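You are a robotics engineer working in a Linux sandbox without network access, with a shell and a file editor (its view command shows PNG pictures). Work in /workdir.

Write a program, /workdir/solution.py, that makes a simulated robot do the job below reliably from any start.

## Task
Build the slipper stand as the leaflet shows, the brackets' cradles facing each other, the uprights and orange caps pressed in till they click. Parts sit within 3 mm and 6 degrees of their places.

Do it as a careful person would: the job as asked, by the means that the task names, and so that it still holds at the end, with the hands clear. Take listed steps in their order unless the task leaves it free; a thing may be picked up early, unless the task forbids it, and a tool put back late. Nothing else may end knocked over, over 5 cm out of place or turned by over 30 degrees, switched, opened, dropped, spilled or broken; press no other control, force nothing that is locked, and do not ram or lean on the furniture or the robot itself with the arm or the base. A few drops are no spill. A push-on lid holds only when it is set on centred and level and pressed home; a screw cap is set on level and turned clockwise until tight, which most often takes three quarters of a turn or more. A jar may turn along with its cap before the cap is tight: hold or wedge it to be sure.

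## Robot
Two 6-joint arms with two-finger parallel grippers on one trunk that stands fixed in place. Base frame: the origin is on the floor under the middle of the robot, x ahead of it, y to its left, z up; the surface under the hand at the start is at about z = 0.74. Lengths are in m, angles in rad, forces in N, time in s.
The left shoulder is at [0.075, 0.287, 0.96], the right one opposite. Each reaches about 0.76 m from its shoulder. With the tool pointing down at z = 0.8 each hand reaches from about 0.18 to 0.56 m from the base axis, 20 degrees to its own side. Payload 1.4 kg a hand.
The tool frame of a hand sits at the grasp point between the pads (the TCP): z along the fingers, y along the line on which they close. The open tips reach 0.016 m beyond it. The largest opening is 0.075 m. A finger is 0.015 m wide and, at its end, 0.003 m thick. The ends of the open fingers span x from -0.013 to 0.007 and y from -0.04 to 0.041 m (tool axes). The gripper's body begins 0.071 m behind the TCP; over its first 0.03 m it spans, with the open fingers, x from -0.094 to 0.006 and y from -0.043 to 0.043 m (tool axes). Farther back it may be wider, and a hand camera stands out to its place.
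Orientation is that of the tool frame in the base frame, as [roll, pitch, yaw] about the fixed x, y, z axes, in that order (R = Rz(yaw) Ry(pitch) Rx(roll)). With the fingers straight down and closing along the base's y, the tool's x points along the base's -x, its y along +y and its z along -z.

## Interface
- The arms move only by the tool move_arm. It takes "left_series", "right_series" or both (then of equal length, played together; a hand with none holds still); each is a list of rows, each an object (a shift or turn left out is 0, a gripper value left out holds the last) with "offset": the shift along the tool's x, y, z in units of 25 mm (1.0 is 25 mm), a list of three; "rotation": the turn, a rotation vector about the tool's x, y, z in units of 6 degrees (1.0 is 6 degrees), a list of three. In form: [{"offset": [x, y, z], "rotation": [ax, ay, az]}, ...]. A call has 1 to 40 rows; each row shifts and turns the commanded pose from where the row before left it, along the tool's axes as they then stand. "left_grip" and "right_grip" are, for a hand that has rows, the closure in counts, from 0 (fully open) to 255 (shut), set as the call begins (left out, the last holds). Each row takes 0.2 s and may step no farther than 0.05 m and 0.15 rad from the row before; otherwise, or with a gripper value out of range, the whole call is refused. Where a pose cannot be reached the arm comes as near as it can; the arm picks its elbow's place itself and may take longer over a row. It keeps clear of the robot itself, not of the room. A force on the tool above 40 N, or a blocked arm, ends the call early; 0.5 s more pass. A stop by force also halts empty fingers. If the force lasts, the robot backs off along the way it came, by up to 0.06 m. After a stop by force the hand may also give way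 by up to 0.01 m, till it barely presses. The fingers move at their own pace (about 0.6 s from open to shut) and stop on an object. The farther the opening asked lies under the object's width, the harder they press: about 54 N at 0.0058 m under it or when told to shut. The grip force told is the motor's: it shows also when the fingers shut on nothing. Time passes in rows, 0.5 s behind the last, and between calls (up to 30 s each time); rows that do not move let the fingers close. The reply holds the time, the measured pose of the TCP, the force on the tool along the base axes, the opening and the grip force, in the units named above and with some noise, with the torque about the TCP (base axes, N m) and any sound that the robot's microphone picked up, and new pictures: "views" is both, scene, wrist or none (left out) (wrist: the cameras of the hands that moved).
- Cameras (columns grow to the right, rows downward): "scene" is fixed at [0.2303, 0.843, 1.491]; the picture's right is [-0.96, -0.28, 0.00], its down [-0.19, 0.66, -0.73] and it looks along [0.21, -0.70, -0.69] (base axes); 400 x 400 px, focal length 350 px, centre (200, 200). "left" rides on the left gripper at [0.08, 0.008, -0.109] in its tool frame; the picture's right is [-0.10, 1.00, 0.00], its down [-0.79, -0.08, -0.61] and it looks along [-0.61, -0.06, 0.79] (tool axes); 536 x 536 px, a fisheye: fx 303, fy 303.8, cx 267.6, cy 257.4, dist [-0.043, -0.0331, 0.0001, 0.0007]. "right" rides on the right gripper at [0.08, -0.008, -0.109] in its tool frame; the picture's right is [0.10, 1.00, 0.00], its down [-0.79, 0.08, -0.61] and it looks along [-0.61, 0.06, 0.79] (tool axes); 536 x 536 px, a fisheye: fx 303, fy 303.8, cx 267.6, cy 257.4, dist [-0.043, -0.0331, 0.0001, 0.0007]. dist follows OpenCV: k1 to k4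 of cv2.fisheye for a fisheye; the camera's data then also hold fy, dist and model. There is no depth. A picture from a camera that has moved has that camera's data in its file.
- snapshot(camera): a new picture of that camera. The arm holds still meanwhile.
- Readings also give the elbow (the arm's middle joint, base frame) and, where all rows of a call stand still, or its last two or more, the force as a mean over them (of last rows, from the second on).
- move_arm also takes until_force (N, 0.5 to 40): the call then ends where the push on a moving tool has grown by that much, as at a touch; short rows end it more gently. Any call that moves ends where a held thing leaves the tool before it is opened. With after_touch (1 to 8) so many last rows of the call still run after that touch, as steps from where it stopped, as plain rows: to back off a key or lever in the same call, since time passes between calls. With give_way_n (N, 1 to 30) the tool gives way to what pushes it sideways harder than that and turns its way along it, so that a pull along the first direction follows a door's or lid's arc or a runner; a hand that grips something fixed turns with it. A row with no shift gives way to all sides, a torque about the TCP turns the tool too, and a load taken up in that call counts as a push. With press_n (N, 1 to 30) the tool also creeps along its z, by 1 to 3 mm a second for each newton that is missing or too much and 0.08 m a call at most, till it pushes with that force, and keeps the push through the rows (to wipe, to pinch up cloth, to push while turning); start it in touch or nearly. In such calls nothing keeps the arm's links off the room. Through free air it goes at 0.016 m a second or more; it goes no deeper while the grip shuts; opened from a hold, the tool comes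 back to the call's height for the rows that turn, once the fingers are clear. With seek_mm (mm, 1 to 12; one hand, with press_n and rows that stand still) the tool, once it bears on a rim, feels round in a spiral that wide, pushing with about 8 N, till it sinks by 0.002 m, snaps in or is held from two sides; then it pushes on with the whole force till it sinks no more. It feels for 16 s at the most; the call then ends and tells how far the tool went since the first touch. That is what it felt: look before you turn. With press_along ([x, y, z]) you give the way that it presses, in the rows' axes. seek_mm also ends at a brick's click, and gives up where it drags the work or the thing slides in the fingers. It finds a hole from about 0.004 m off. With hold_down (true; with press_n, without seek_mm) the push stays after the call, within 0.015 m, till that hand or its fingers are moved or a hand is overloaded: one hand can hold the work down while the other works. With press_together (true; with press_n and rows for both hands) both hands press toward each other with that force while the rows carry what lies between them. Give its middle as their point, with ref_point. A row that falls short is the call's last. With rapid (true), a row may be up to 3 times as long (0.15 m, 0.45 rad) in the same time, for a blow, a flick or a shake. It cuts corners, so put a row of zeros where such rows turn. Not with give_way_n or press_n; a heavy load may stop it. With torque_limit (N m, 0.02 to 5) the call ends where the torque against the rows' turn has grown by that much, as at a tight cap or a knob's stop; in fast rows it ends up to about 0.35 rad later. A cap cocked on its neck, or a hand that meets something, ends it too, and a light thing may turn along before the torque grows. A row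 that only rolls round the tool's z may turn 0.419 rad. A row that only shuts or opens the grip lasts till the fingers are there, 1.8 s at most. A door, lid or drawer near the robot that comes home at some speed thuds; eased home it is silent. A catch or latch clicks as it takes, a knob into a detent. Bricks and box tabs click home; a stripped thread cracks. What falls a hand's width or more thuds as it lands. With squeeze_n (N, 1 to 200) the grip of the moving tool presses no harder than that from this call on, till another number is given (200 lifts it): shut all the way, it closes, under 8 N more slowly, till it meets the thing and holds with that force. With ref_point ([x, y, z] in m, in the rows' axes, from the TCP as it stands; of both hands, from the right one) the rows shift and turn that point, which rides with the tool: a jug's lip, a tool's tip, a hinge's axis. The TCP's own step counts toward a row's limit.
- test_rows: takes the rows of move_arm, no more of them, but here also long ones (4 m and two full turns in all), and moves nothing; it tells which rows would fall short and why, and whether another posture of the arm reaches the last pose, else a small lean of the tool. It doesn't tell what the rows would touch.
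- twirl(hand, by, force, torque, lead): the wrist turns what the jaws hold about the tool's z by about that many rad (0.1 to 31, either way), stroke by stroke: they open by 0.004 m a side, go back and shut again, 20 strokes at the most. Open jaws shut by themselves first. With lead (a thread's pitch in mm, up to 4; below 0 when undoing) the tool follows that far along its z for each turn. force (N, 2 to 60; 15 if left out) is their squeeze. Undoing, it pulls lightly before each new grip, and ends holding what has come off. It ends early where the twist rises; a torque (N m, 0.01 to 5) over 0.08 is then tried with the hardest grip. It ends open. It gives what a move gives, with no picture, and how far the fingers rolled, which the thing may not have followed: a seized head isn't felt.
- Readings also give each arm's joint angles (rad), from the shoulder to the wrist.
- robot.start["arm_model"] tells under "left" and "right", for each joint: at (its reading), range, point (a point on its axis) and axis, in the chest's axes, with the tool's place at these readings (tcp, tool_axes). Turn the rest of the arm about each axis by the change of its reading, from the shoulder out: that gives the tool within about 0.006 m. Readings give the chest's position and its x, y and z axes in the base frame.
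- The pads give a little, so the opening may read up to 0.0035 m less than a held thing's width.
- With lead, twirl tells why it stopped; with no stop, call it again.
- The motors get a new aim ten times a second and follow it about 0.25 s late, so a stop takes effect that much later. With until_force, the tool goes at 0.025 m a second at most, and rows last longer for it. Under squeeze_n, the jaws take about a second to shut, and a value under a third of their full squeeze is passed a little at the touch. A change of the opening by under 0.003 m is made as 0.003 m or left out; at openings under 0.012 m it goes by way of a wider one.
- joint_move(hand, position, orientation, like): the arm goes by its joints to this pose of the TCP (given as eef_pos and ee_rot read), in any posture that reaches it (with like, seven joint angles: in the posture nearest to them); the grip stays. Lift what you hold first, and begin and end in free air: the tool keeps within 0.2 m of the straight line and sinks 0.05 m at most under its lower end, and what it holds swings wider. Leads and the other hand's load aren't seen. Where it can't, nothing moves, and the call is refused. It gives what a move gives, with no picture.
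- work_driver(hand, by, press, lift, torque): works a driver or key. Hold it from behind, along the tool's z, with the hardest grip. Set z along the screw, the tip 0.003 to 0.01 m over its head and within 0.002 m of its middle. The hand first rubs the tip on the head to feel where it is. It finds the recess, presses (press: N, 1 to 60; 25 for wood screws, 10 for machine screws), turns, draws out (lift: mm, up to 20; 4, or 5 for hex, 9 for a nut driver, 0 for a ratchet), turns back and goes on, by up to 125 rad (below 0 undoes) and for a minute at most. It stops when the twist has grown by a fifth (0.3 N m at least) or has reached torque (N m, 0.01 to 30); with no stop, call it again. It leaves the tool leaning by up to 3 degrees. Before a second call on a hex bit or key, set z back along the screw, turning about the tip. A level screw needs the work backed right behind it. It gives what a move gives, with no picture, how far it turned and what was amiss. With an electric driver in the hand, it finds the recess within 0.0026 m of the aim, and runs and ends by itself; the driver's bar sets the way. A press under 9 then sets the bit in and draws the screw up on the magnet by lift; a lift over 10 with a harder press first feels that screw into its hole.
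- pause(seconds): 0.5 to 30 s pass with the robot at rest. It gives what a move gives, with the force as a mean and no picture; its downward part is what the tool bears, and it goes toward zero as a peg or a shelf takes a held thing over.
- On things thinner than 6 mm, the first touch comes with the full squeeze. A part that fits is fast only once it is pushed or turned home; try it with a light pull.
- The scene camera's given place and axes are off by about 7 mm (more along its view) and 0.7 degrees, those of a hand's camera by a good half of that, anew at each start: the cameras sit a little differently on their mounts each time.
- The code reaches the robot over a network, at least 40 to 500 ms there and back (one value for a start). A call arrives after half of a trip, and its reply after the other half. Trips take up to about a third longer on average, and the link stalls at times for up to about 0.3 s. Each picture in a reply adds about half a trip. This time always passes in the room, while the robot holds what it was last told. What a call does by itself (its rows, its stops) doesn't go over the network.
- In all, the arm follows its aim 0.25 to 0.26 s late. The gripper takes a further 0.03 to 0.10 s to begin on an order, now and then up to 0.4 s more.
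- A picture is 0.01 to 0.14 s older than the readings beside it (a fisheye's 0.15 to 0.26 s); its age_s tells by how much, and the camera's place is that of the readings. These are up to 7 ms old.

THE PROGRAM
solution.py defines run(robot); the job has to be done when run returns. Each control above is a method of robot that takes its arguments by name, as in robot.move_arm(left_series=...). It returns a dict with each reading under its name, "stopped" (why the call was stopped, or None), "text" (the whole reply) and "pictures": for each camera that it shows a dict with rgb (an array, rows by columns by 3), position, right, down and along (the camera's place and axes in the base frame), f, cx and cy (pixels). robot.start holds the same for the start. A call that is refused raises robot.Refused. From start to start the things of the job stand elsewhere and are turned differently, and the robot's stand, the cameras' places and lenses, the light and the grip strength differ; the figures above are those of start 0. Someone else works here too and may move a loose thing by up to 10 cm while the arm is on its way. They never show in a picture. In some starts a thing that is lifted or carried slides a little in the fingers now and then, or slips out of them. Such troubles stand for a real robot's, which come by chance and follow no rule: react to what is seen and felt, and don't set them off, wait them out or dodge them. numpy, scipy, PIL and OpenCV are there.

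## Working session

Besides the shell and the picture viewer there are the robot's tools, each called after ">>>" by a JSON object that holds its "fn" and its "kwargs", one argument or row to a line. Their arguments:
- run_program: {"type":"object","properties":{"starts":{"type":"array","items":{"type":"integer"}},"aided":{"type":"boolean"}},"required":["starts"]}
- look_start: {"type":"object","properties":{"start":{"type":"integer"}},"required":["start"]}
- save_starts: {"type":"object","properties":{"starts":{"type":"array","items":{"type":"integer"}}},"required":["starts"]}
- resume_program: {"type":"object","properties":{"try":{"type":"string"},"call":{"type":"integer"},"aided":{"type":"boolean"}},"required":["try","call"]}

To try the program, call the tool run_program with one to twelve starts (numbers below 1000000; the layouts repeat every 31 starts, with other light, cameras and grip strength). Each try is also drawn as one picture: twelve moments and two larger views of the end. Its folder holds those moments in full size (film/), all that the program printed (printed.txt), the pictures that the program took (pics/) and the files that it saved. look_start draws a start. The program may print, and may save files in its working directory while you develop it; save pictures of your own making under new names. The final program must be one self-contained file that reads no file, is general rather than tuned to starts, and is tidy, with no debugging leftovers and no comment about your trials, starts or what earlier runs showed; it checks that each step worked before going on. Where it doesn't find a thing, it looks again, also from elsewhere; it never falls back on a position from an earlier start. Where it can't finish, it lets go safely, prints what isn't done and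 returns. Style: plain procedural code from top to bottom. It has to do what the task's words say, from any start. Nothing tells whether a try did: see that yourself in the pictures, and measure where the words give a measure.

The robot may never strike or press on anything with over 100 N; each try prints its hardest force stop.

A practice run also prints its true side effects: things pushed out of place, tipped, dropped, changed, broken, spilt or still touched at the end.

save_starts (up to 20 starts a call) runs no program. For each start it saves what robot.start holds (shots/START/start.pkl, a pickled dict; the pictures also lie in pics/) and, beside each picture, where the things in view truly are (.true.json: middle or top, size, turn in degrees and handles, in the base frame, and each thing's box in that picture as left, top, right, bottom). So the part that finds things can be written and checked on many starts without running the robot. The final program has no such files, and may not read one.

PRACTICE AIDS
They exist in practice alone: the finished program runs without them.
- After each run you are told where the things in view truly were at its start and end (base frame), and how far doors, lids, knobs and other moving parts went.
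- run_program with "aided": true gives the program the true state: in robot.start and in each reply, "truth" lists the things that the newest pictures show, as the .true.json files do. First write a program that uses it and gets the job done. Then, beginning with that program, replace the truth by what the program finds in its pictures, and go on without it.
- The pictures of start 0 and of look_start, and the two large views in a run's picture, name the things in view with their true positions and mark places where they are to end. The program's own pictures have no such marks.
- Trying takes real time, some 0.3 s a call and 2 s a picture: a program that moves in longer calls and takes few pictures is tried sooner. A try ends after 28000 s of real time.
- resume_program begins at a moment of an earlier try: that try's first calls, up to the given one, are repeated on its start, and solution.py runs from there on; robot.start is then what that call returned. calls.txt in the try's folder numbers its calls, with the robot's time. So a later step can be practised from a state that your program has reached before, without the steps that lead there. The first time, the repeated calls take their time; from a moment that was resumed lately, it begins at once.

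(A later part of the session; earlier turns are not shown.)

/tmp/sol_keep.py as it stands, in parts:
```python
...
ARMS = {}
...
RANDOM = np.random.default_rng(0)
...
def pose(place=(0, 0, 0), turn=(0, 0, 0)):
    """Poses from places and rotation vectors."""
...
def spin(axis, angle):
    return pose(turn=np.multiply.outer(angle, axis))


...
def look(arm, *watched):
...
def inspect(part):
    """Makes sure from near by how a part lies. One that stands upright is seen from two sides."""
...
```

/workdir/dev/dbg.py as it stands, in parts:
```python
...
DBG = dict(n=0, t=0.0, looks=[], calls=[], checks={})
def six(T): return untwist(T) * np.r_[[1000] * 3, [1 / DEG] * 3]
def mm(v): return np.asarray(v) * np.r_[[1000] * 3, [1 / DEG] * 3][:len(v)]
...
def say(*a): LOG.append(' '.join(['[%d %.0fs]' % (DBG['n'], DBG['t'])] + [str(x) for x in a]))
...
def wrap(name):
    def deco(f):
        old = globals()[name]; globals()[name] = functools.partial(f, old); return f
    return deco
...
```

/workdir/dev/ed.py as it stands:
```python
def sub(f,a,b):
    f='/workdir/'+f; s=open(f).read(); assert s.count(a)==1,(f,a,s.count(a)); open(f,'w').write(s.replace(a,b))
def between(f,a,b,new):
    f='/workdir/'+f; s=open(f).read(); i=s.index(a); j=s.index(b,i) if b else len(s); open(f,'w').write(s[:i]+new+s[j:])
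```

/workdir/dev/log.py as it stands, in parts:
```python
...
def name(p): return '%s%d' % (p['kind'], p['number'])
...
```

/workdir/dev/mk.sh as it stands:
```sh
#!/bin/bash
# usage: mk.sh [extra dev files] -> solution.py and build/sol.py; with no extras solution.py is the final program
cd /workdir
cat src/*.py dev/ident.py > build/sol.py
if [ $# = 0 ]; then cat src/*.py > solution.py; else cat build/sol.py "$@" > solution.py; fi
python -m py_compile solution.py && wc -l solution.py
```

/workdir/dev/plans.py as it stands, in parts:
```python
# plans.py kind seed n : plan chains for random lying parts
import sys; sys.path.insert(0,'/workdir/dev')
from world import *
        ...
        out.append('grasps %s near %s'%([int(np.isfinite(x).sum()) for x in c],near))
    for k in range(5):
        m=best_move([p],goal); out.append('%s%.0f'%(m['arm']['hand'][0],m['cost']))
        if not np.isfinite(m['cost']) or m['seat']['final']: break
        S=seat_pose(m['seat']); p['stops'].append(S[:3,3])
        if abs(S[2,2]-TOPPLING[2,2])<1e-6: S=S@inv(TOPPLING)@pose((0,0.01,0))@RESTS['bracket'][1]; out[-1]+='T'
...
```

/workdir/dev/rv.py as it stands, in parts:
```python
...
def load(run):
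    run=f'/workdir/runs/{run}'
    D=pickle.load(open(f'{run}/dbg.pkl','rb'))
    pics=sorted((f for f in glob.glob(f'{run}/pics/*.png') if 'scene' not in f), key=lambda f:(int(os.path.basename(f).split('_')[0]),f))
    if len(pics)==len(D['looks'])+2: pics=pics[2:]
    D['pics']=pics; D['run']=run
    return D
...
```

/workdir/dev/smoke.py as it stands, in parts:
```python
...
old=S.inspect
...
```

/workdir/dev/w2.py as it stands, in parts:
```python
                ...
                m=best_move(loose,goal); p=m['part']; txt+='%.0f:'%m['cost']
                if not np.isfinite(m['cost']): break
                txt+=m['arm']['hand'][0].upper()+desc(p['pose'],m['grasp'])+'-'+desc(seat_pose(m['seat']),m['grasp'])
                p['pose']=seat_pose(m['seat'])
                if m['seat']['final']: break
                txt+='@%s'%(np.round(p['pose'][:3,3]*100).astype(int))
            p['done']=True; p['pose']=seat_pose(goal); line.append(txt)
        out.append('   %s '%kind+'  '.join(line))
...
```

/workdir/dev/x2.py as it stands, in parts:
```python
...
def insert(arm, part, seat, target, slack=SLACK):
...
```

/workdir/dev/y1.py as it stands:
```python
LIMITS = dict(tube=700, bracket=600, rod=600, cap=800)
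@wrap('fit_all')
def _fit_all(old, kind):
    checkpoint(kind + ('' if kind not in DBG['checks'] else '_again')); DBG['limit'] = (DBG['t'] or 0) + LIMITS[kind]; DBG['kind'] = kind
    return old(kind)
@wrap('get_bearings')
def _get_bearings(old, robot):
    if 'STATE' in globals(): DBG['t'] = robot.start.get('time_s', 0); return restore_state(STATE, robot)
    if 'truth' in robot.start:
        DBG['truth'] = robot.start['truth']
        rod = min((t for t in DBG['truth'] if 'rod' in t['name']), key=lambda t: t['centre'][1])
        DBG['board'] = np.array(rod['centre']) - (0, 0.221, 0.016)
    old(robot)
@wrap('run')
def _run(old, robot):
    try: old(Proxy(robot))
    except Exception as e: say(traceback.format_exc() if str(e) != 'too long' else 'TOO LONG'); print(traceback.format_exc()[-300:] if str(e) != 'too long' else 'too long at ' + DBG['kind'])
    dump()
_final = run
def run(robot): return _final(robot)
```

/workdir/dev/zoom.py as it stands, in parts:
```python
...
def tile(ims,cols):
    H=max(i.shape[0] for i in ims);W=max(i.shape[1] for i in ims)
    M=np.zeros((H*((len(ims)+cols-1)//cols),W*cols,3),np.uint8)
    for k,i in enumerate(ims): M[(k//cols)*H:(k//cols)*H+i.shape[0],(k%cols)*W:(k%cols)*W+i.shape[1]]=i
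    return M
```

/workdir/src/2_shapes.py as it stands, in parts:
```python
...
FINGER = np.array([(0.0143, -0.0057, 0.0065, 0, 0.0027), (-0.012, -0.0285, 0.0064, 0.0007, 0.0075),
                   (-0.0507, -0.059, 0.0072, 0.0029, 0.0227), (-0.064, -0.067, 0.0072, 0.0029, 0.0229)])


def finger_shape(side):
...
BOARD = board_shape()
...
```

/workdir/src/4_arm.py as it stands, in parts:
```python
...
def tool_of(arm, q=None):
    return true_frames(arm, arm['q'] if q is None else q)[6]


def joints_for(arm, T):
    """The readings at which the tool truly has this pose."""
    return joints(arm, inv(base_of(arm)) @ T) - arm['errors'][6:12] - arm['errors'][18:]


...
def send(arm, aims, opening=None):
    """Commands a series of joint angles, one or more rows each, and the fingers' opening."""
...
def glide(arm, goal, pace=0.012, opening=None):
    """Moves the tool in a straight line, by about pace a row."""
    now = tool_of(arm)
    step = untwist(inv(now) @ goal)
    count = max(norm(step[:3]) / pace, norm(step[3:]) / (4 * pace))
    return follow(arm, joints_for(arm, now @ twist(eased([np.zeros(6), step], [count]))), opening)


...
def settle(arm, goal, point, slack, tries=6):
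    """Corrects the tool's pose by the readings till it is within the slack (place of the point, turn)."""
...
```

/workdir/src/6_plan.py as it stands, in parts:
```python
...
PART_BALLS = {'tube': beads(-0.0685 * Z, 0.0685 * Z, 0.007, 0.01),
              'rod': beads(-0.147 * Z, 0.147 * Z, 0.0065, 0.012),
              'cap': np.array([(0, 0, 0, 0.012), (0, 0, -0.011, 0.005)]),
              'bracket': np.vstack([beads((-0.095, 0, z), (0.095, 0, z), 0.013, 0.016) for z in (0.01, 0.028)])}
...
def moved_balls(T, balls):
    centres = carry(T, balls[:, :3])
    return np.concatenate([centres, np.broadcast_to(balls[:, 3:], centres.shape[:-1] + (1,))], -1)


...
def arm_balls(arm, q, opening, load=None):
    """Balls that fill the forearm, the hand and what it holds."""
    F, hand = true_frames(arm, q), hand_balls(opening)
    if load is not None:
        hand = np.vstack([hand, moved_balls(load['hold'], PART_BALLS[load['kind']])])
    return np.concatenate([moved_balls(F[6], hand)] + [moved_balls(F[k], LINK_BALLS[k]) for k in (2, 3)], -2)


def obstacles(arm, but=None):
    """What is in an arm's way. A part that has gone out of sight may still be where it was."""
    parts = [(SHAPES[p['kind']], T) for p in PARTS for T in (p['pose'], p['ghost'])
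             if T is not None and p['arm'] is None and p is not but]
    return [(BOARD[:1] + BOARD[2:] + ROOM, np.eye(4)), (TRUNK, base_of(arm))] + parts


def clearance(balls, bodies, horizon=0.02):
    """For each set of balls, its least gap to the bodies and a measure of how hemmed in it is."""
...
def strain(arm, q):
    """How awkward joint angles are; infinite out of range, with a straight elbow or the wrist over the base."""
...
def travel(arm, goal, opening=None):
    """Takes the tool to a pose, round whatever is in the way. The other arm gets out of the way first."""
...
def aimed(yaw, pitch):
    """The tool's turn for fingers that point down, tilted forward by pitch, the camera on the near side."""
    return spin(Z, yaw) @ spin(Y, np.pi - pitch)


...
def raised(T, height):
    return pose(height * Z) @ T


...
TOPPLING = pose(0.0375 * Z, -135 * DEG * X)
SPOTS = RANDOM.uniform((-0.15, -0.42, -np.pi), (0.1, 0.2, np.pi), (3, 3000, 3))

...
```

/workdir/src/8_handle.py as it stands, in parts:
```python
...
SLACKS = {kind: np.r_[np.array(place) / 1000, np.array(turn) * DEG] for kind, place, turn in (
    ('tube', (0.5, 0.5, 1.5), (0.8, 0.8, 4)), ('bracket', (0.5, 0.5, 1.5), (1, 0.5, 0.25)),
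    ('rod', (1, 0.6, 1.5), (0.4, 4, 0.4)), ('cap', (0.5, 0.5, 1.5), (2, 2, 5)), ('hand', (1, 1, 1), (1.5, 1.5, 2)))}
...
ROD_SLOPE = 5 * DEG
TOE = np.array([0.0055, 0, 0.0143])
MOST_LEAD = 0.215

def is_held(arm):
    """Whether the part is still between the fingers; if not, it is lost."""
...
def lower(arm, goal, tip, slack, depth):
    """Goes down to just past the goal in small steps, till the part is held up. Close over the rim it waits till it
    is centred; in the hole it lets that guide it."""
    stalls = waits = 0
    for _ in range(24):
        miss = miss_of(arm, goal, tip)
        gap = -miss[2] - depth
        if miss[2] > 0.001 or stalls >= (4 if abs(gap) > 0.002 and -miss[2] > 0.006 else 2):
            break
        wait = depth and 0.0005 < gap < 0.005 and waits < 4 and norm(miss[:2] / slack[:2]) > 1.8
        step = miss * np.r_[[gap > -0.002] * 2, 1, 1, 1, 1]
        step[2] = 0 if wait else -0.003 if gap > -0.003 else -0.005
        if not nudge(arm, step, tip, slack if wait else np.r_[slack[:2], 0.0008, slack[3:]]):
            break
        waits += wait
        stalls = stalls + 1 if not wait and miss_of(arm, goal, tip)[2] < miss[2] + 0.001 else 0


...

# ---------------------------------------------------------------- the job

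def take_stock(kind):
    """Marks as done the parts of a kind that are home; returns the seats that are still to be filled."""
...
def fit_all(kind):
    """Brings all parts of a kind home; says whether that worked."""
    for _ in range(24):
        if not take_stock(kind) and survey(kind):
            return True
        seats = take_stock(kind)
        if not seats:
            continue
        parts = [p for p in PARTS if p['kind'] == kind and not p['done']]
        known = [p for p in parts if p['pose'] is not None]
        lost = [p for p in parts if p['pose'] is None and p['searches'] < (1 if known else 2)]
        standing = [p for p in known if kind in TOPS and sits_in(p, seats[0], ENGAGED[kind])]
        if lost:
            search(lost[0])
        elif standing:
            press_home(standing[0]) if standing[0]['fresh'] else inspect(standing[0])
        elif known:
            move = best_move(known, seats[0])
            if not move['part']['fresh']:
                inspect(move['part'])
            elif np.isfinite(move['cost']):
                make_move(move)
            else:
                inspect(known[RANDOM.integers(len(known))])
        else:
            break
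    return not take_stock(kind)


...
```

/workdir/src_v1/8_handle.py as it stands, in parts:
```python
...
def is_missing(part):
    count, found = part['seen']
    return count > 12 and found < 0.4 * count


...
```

```bash
cd /workdir && cat > /tmp/e.py <<'EOF'
import sys; sys.path.insert(0,'/workdir/dev')
from ed import *
f='src/6_plan.py'
s=open('/workdir/'+f).read()
s+='''

def best_shove(part):
    """The cost, the arm, the tool's first pose and the way of the shove that takes a part farthest into the open."""
    balls = moved_balls(part['pose'], PART_BALLS[part['kind']])
    yaw, pitch, heading = RANDOM.uniform((-2.1, -0.3, -np.pi), (2.1, 1.4, np.pi), (1500, 3)).T
    ways, met = spin(Z, heading)[:, :3, 0], RANDOM.choice(balls[balls[:, 2] < balls[:, 2].min() + 0.008], len(yaw))
    tools = pose(met[:, :3] - ways * (met[:, 3:] + 0.014) - 0.15 * met[:, 3:] * Z) @ aimed(yaw, pitch) @ pose(-TOE)
    costs = np.zeros((len(ARMS), len(ways)))
    for share in (0.2, 0.4, 0.7):
        moved = balls + np.pad(share * SHOVE * ways, ((0, 0), (0, 1)))[:, None]
        costs[:, clearance(moved * (1, 1, 1, 0.6), obstacles(ARMS['left'], part))[0] < 0] = np.inf
    costs += (3 * clearance(moved + (0, 0, 0.008, 0), obstacles(ARMS['left'], part)[1:] + [(BOARD[2:], np.eye(4))])[1]
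              + 150 * np.maximum(np.abs(moved[..., :2]) - (0.12, 0.4), 0).max(1).sum(1) + 2 * pitch ** 2)
    for arm, cost in zip(ARMS.values(), costs):
        for way, but in ((tools, None), (raised(tools, 0.04), None), (pose(SHOVE / 2 * ways) @ tools, part),
                         (pose(SHOVE * ways) @ tools, part)):
            q = joints_for(arm, way)
            cost += strain(arm, q) / 2
            good = np.isfinite(cost)
            cost[good] += np.where(clearance(arm_balls(arm, q[good], 0), obstacles(arm, but))[0] > 0.002, 0, np.inf)
    hand, best = np.unravel_index(costs.argmin(), costs.shape)
    return costs.min(), list(ARMS.values())[hand], tools[best], SHOVE * ways[best]
'''
open('/workdir/'+f,'w').write(s)
sub(f,'''SPOTS = RANDOM''','''SHOVE = 0.045
SPOTS = RANDOM''')
sub('src/8_handle.py','''TOE = np.array([0.0055, 0, 0.0143])
''','')
sub('src/2_shapes.py','''(-0.064, -0.067, 0.0072, 0.0029, 0.0229)])
''','''(-0.064, -0.067, 0.0072, 0.0029, 0.0229)])
TOE = np.array([0.0055, 0, 0.0143])
''')
f='src/8_handle.py'
sub(f,'''# ---------------------------------------------------------------- the job
''','''def shove(part):
    """Pushes a part that can't be taken where it lies a little way into the open, with the shut fingers."""
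    cost, arm, start, way = best_shove(part)
    part['fresh'] = False
    if np.isinf(cost) or not travel(arm, raised(start, 0.04)):
        return
    send(arm, [arm['aim']] * 2, 0)
    for height in (0.018, 0.004):
        if not look(arm, part)['sure'] or is_missing(part):
            return
        glide(arm, raised(start, height), 0.006)
    for share in np.linspace(0, 1, 6):
        settle(arm, pose(share * way) @ start, TOE, 3 * SLACKS['hand'], 2)
    part['pose'] = pose(0.5 * way) @ part['pose']
    glide(arm, raised(pose(-0.1 * way) @ tool_of(arm), 0.04))


# ---------------------------------------------------------------- the job
''')
sub(f,"inspect(known[RANDOM.integers(len(known))])","shove(known[RANDOM.integers(len(known))])")
sub(f,"for _ in range(24):\n        if not take_stock(kind) and survey","for _ in range(36):\n        if not take_stock(kind) and survey")
EOF
python /tmp/e.py && dev/mk.sh dev/dbg.py dev/log.py dev/y1.py && python - <<'EOF'
s=open('/workdir/dev/plans.py').read()
s=s.replace("""        if not np.isfinite(m['cost']) or m['seat']['final']: break
""","""        if not np.isfinite(m['cost']):
            c,a,T0,w=best_shove(p); out.append('shove%s%.0f%s'%(a['hand'][0],c,(w[:2]*1000).round()))
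            if np.isinf(c): break
            p['pose']=pose(0.65*w)@p['pose']@np.eye(4); continue
        if m['seat']['final']: break
""").replace("for k in range(5):","for k in range(7):")
open('/workdir/dev/plans.py','w').write(s)
EOF
(python dev/plans.py cap 1 40 > /tmp/pc.txt 2>&1 &) ; timeout 560 python dev/plans.py bracket 1 30 > /tmp/pb.txt 2>&1; grep -c . /tmp/pc.txt /tmp/pb.txt; grep -h "shove\|FAIL\|Error" /tmp/pc.txt /tmp/pb.txt
```

```text
1957 solution.py
/tmp/pc.txt:25
/tmp/pb.txt:30
19 rest 1 [-149, -283, 12, 6, -8, 0] linf shovelinf[44.  9.] 10s FAIL
14 rest 2 [104, -163, 8, 0, 0, -10] linf shovelinf[-39.  22.] 12s FAIL
1 rest 1 [65, -454, 0, -8, 6, 0] linf shover8[-44.   8.] linf shover8[-45.   2.] linf shover8[45. -1.] linf shover8[-45.  -1.] linf shover8[-45.   2.] linf shover9[45. -3.] linf shover8[-45.   0.] 64s FAIL
15 rest 2 [-27, -481, -4, 0, 0, -10] rinf shover8[ 4. 45.] rinf shover7[45.  6.] linf shover7[45. -2.] rinf shover7[-45.   2.] linf shover7[-45.   1.] linf shover8[-45.  -1.] linf shover7[-45.  -1.] 61s FAIL
30 rest 3 [91, -326, 13, 5, 7, 6] linf shover0[20. 40.] r13 9s 
9 rest 3 [116, -376, 13, 8, -1, 6] linf shover0[-45.   5.] r21 l12 18s 
25 rest 3 [25, -228, 40, 0, 0, -10] l36T linf shovelinf[ 26. -37.] 4s FAIL
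16 rest 2 [153, -436, 1, 9, -5, 0] rinf shovelinf[20. 40.] 2s FAIL
23 rest 3 [147, -355, 40, 0, 0, -10] linf shover17[41. 19.] linf shover16[16. 42.] linf shover15[ 7. 44.] linf shovelinf[-43. -15.] 7s FAIL
```

```bash
cd /workdir; grep -c . /tmp/pc.txt /tmp/pb.txt; grep -h "shove\|FAIL\|Error" /tmp/pc.txt /tmp/pb.txt | cut -c1-200; tail -5 /tmp/pc.txt; cat layouts.txt | head -5 | cut -c1-250
```

```text
/tmp/pc.txt:40
/tmp/pb.txt:30
19 rest 1 [-149, -283, 12, 6, -8, 0] linf shovelinf[44.  9.] 10s FAIL
14 rest 2 [104, -163, 8, 0, 0, -10] linf shovelinf[-39.  22.] 12s FAIL
1 rest 1 [65, -454, 0, -8, 6, 0] linf shover8[-44.   8.] linf shover8[-45.   2.] linf shover8[45. -1.] linf shover8[-45.  -1.] linf shover8[-45.   2.] linf shover9[45. -3.] linf shover8[-45.   0.] 64s
15 rest 2 [-27, -481, -4, 0, 0, -10] rinf shover8[ 4. 45.] rinf shover7[45.  6.] linf shover7[45. -2.] rinf shover7[-45.   2.] linf shover7[-45.   1.] linf shover8[-45.  -1.] linf shover7[-45.  -1.] 6
30 rest 3 [91, -326, 13, 5, 7, 6] linf shover0[20. 40.] r13 9s 
9 rest 3 [116, -376, 13, 8, -1, 6] linf shover0[-45.   5.] r21 l12 18s 
25 rest 3 [25, -228, 40, 0, 0, -10] l36T linf shovelinf[ 26. -37.] 4s FAIL
16 rest 2 [153, -436, 1, 9, -5, 0] rinf shovelinf[20. 40.] 2s FAIL
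23 rest 3 [147, -355, 40, 0, 0, -10] linf shover17[41. 19.] linf shover16[16. 42.] linf shover15[ 7. 44.] linf shovelinf[-43. -15.] 7s FAIL
17 rest 3 [59, -309, 13, 4, 7, 6] r11 0s 
5 rest 2 [-76, -470, -4, 0, 0, -10] r32 r21 l12 16s 
22 rest 1 [101, -272, 12, 6, -8, 0] r21 r13 8s 
29 rest 3 [-162, -476, 1, -5, 6, 6] r17 l9 8s 
4 rest 2 [-137, -246, 8, 0, 0, -10] r39 l26 l16 15s 
== start 0
   corner cap [0.024, 0.024, 0.024] (0.396 -0.195 0.764 y113 t0) (0.343 -0.085 0.764 y58 t180) (0.336 -0.179 0.764 y24 t0) (0.277 -0.136 0.764 y-152 t180)
   shelf rod [0.306, 0.012, 0.012] (0.420 0.381 0.768 y0 t8) (0.420 0.436 0.768 y0 t8) (0.420 0.491 0.768 y0 t8) (0.420 0.546 0.768 y0 t8)
   side bracket [0.025, 0.214, 0.04] (0.618 -0.089 0.752 y5 t90) (0.455 -0.114 0.772 y90 t0)
   slipper stand board [0.88, 0.34, 0.03] (0.420 0.160 0.755 y-90 t0)
```

```bash
cd /workdir && cat > /tmp/e.py <<'EOF'
import sys; sys.path.insert(0,'/workdir/dev')
from ed import *
f='src/6_plan.py'
between(f,'def best_shove(part):','    for arm, cost in zip(ARMS.values(), costs):','''def best_shove(part):
    """The cost, the arm, the tool's first pose and the way of the shove that takes a part farthest into the open."""
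    balls, bodies = moved_balls(part['pose'], PART_BALLS[part['kind']]), obstacles(ARMS['left'], part)
    yaw, pitch, heading = RANDOM.uniform((-2.1, -0.4, -np.pi), (2.1, 1.4, np.pi), (5000, 3)).T
    ways, met = spin(Z, heading)[:, :3, 0], RANDOM.choice(balls[balls[:, 2] < balls[:, 2].min() + 0.008], len(yaw))
    tools = pose(met[:, :3] - ways * (met[:, 3:] + 0.011) - 0.15 * met[:, 3:] * Z) @ aimed(yaw, pitch) @ pose(-TOE)
    costs = np.tile(2 * pitch ** 2 + RANDOM.random(len(yaw)), (len(ARMS), 1))
    for share in (0.2, 0.4, 0.7):
        moved = balls + np.pad(share * SHOVE * ways, ((0, 0), (0, 1)))[:, None]
        costs += 10 * (clearance(moved * (1, 1, 1, 0.6), bodies)[0] < 0)
    costs += 6 * clearance(moved + (0, 0, 0.004, 0.004), bodies)[1]
    costs += 100 * np.maximum(np.abs(moved[..., :2]) - (0.12, 0.48), 0).max(1).sum(1)
''')
sub(f,"cost[good] += np.where(clearance(arm_balls(arm, q[good], 0), obstacles(arm, but))[0] > 0.002, 0, np.inf)","cost[good] += np.where(clearance(arm_balls(arm, q[good], 0), obstacles(arm, but))[0] > 0.0015, 0, np.inf)")
EOF
python /tmp/e.py; sed -n '/^def best_shove/,$p' src/6_plan.py; dev/mk.sh dev/dbg.py dev/log.py dev/y1.py; cp /tmp/pc.txt /tmp/pc0.txt; cp /tmp/pb.txt /tmp/pb0.txt; (python dev/plans.py cap 1 40 /tmp/pc0.txt > /tmp/pc.txt 2>&1 &) ; timeout 560 python dev/plans.py bracket 1 30 /tmp/pb0.txt > /tmp/pb.txt 2>&1; sleep 60; cat /tmp/pc.txt /tmp/pb.txt | cut -c1-250
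```

```text
def best_shove(part):
    """The cost, the arm, the tool's first pose and the way of the shove that takes a part farthest into the open."""
    balls, bodies = moved_balls(part['pose'], PART_BALLS[part['kind']]), obstacles(ARMS['left'], part)
    yaw, pitch, heading = RANDOM.uniform((-2.1, -0.4, -np.pi), (2.1, 1.4, np.pi), (5000, 3)).T
    ways, met = spin(Z, heading)[:, :3, 0], RANDOM.choice(balls[balls[:, 2] < balls[:, 2].min() + 0.008], len(yaw))
    tools = pose(met[:, :3] - ways * (met[:, 3:] + 0.011) - 0.15 * met[:, 3:] * Z) @ aimed(yaw, pitch) @ pose(-TOE)
    costs = np.tile(2 * pitch ** 2 + RANDOM.random(len(yaw)), (len(ARMS), 1))
    for share in (0.2, 0.4, 0.7):
        moved = balls + np.pad(share * SHOVE * ways, ((0, 0), (0, 1)))[:, None]
        costs += 10 * (clearance(moved * (1, 1, 1, 0.6), bodies)[0] < 0)
    costs += 6 * clearance(moved + (0, 0, 0.004, 0.004), bodies)[1]
    costs += 100 * np.maximum(np.abs(moved[..., :2]) - (0.12, 0.48), 0).max(1).sum(1)
    for arm, cost in zip(ARMS.values(), costs):
        for way, but in ((tools, None), (raised(tools, 0.04), None), (pose(SHOVE / 2 * ways) @ tools, part),
                         (pose(SHOVE * ways) @ tools, part)):
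            q = joints_for(arm, way)
            cost += strain(arm, q) / 2
            good = np.isfinite(cost)
            cost[good] += np.where(clearance(arm_balls(arm, q[good], 0), obstacles(arm, but))[0] > 0.0015, 0, np.inf)
    hand, best = np.unravel_index(costs.argmin(), costs.shape)
    return costs.min(), list(ARMS.values())[hand], tools[best], SHOVE * ways[best]
1957 solution.py
19 rest 1 [-149, -283, 12, 6, -8, 0] grasps [0, 0] near [(157, 'tube'), (223, 'bracket')] linf shovelinf[-45.  -5.] 9s FAIL
14 rest 2 [104, -163, 8, 0, 0, -10] grasps [0, 0] near [(25, 'tube'), (75, 'bracket')] linf shovelinf[-44.  -9.] 10s FAIL
1 rest 1 [65, -454, 0, -8, 6, 0] grasps [0, 0] near [(306, 'bracket'), (310, 'cap')] linf shover6[-39. -23.] r12 10s 
15 rest 2 [-27, -481, -4, 0, 0, -10] grasps [0, 9] near [(65, 'cap'), (139, 'cap')] rinf shover6[-44.  10.] rinf shover6[-44.  -8.] rinf shover6[-45.   7.] rinf shover6[44.  7.] rinf shover6[-43. -13.] rinf shover6[45.  2.] rinf shover6[-44.   8.] 63
25 rest 3 [25, -228, 40, 0, 0, -10] grasps [12, 30] near [(47, 'bracket'), (108, 'cap')] l36T linf shovelinf[ 43. -14.] 4s FAIL
16 rest 2 [153, -436, 1, 9, -5, 0] grasps [0, 16] near [(160, 'cap'), (189, 'cap')] rinf shover38[ 32. -31.] rinf shover28[34. 29.] rinf shover27[20. 40.] rinf shover26[25. 37.] rinf shover27[26. 37.] linf shover27[ 0. 45.] rinf shover27[-1. 45.] 16s
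23 rest 3 [147, -355, 40, 0, 0, -10] grasps [0, 0] near [(76, 'cap'), (139, 'bracket')] linf shover14[27. 36.] linf shover15[  9. -44.] linf shover13[ 44. -10.] linf shover13[28. 35.] linf shover15[ 33. -31.] linf shover19[ 34. -29.] linf shover23[40
```

```bash
cd /workdir && cat > /tmp/e.py <<'EOF'
import sys; sys.path.insert(0,'/workdir/dev')
from ed import *
f='src/6_plan.py'
sub(f,'''    costs += 100 * np.maximum(np.abs(moved[..., :2]) - (0.12, 0.48), 0).max(1).sum(1)
''','''    out = (np.abs(moved[..., :2].mean(1)) / (0.18, 0.52)).max(1)
    costs += np.where(out < 1, 8 * out ** 2, np.inf)
''')
f='src/8_handle.py'
sub(f,'''                shove(known[RANDOM.integers(len(known))])
''','''                RANDOM.shuffle(SPOTS, axis=1)
                shove(known[RANDOM.integers(len(known))])
''')
s=open('/workdir/dev/plans.py').read()
s=s.replace("c,a,T0,w=best_shove(p);","RANDOM.shuffle(SPOTS,axis=1); c,a,T0,w=best_shove(p);").replace("if np.isinf(c): break","if np.isinf(c): continue")
open('/workdir/dev/plans.py','w').write(s)
s=open('/workdir/dev/log.py').read()
s+='''@wrap('best_shove')
def _best_shove(old, part):
    r = old(part); say('SHOVE', name(part), r[1]['hand'], 'cost %.1f' % r[0], six(r[2]).round(), mm(r[3])); return r
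'''
open('/workdir/dev/log.py','w').write(s)
EOF
python /tmp/e.py; dev/mk.sh dev/dbg.py dev/log.py dev/y1.py; (python dev/plans.py cap 1 40 /tmp/pc0.txt > /tmp/pc.txt 2>&1 &) ; timeout 500 python dev/smoke.py 14 2>&1 | tail -5 | cut -c1-200; cat /tmp/pc.txt | cut -c1-250; cat dev/smoke.py
```

```text
1962 solution.py
The stand is built.
14 robot 1016s cpu 89 done 14 plans 25
19 rest 1 [-149, -283, 12, 6, -8, 0] grasps [0, 0] near [(157, 'tube'), (223, 'bracket')] linf shovelinf[  2. -45.] linf shovelinf[-45.   5.] linf shover14[-1. 45.] r13 26s 
# smoke.py START : runs solution.py's control flow on a kinematic fake robot (vision stubbed by truth)
import sys,os,pickle,time; sys.path.insert(0,'/workdir'); sys.path.insert(0,'/workdir/dev')
import numpy as np, solution as S, world
from solution import *
s=int(sys.argv[1]); os.chdir('/tmp')
S.dump=lambda:open('/tmp/log.txt','w').write('\n'.join(S.LOG))
start=pickle.load(open(f'/workdir/shots/{s}/start.pkl','rb'))
board=pose(world.world(s)); true=[p['pose'] for p in world.PARTS]
rng=np.random.default_rng(s)
class Fake:
    class Refused(Exception): pass
    def __init__(f): f.start=start; f.T={h:read_pose(start,h) for h in ('left','right')}; f.w={'left':.075,'right':.075}; f.t=0; f.snap=False
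    def reply(f):
        r=dict(stopped=None,text='heard: snap' if f.snap else '',time_s=f.t); f.snap=False
        for h,T in f.T.items():
            r.update({h+'_eef_pos':T[:3,3],h+'_ee_rot':Rotation.from_matrix(T[:3,:3]).as_euler('xyz'),h+"_grip_width":f.w[h],h+"_joint angles":np.insert(joints(ARMS[h],T)*ARMS[h]["signs"],2,0)+UPRIGHT,h+'_ft_force':[0,0,0]})
        return r
    def move_arm(f,**k):
        for h in f.T:
            for row in k.get(h+'_series',[]):
                assert np.isfinite(row['offset']).all() and norm(row['offset'])<=2 and norm(row['rotation'])*6*DEG<=.15
                f.T[h]=f.T[h]@pose(np.array(row['offset'])*.025,np.array(row['rotation'])*6*DEG); f.t+=.2
            if h+'_grip' in k:
                w=.075*(1-k[h+'_grip']/255); fr=sys._getframe()
                while fr and fr.f_code.co_name!='pick': fr=fr.f_back
                if w==0 and fr: w=fr.f_locals['width']-.001
                elif w==0 and ARMS[h]['held']: w=f.w[h]
                f.w[h]=w
        f.t+=.7; return f.reply()
    def joint_move(f,**k): return f.reply()
    def snapshot(f,camera):
        p=dict(start['pictures'][camera])
        if camera!='scene':
            C=f.T[camera]@ARMS[camera]['mount']; p.update(position=C[:3,3],right=C[:3,0],down=C[:3,1],along=C[:3,2])
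        return dict(pictures={camera:p},text='')
fake=Fake()
S.FRICTION*=0.01
def locate(arm,view,watched=()):
    view['share']=1
    for p in PARTS: p['seen']=(50,50)
    return True
def pick_out(views):
    for p,T in zip(PARTS,true):
        if p['pose'] is None: p['pose']=T
def push(arm,force,point):
    if force>rng.uniform(8,45) and force>9: fake.snap=True
    return S.send(arm,[arm['aim']])
S.locate=locate; S.pick_out=pick_out; S.push=push; S.measure_mount=lambda a,v:None; S.find_board=lambda v,i:(board,1)
cur={}
old=S.inspect
def inspect(p): cur['T']=p['pose']; old(p)
S.tried=lambda part,T,*a:(99,T,(50,50))
def identify(p,line,views): S.DEBUG.append([]); return 99,cur['T']
S.inspect=inspect; S.identify=identify
t=time.time(); S.run(fake)
print(s,'robot %.0fs'%fake.t,'cpu %.0f'%(time.time()-t),'done',sum(p['done'] for p in PARTS)-1, 'plans',sum('PLAN' in l for l in S.LOG))
```

```bash
cd /workdir && python - <<'EOF'
import pickle
plan={3:('tube',2),6:('cap',2),7:('rod',2),17:('tube',4),23:('cap',1)}
d={}
for s in range(31):
    st=pickle.load(open(f'shots/{s}/start.pkl','rb')); k=tuple(round(v,2) for v in list(st['left_eef_pos'])+list(st['right_eef_pos']))
    assert k not in d; d[k]=plan.get(s)
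open('dev/drop.py','w').write('DROPS = %r\n'%{k:v for k,v in d.items()}+'''@wrap('put')
def _put_drop(old, arm, part, seat):
    st = arm['robot'].start; here = np.r_[st['left_eef_pos'], st['right_eef_pos']]
    plan = DROPS[min(DROPS, key=lambda k: norm(here - k))]
    DBG.setdefault('puts', []).append(part['kind'])
    if plan and plan[0] == part['kind'] and DBG['puts'].count(plan[0]) == plan[1]:
        glide(arm, pose((-0.015, 0.01, 0.02)) @ tool_of(arm)); send(arm, [arm['aim']] * 6, 0.04)
        glide(arm, raised(tool_of(arm), 0.12)); send(arm, [arm['aim']] * 4, 0); say('TEST DROP', name(part)); DBG['limit'] += 300
    return old(arm, part, seat)
''')
EOF
cp -r src src_v7; dev/mk.sh dev/dbg.py dev/log.py dev/drop.py dev/y1.py; timeout 500 python dev/smoke.py 4 2>&1 | tail -3 | cut -c1-200
```

```text
1962 solution.py
The stand is built.
4 robot 977s cpu 26 done 14 plans 23
Traceback (most recent call last):
  File "<stdin>", line 6, in <module>
AssertionError
cat: dev/drop.py: No such file or directory
```

```bash
cd /workdir && python - <<'EOF'
import pickle
plan={3:('tube',2),6:('cap',2),7:('rod',2),17:('tube',4),23:('cap',1)}
d={}
for s in range(31):
    st=pickle.load(open(f'shots/{s}/start.pkl','rb')); k=tuple(round(float(v),4) for v in st['pictures']['scene']['position'])
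    assert k not in d,(s,k); d[k]=plan.get(s)
open('dev/drop.py','w').write('DROPS = %r\n'%{k:v for k,v in d.items()}+'''@wrap('put')
def _put_drop(old, arm, part, seat):
    here = np.array(arm['robot'].start['pictures']['scene']['position'])
    plan = DROPS[min(DROPS, key=lambda k: norm(here - k))]
    DBG.setdefault('puts', []).append(part['kind'])
    if plan and plan[0] == part['kind'] and DBG['puts'].count(plan[0]) == plan[1]:
        glide(arm, pose((-0.015, 0.01, 0.02)) @ tool_of(arm)); send(arm, [arm['aim']] * 6, 0.04)
        glide(arm, raised(tool_of(arm), 0.1)); send(arm, [arm['aim']] * 4, 0); say('TEST DROP', name(part)); DBG['limit'] += 300
        return is_held(arm)
    return old(arm, part, seat)
''')
EOF
dev/mk.sh dev/dbg.py dev/log.py dev/drop.py dev/y1.py; python - <<'EOF'
import re
s=open('/workdir/dev/smoke.py').read()
s=s.replace("elif w==0 and ARMS[h]['held']: w=f.w[h]","elif w==0 and ARMS[h]['held'] and f.w[h]<0.035: w=f.w[h]")
open('/workdir/dev/smoke.py','w').write(s)
EOF
timeout 500 python dev/smoke.py 3 2>&1 | tail -3 | cut -c1-200; grep "TEST\|LOST\|SEARCH" /tmp/log.txt
```

```text
1973 solution.py
The stand is built.
3 robot 983s cpu 20 done 14 plans 24
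[66 137s] TEST DROP tube3
[66 137s] LOST tube3
[70 148s] SEARCH True
```

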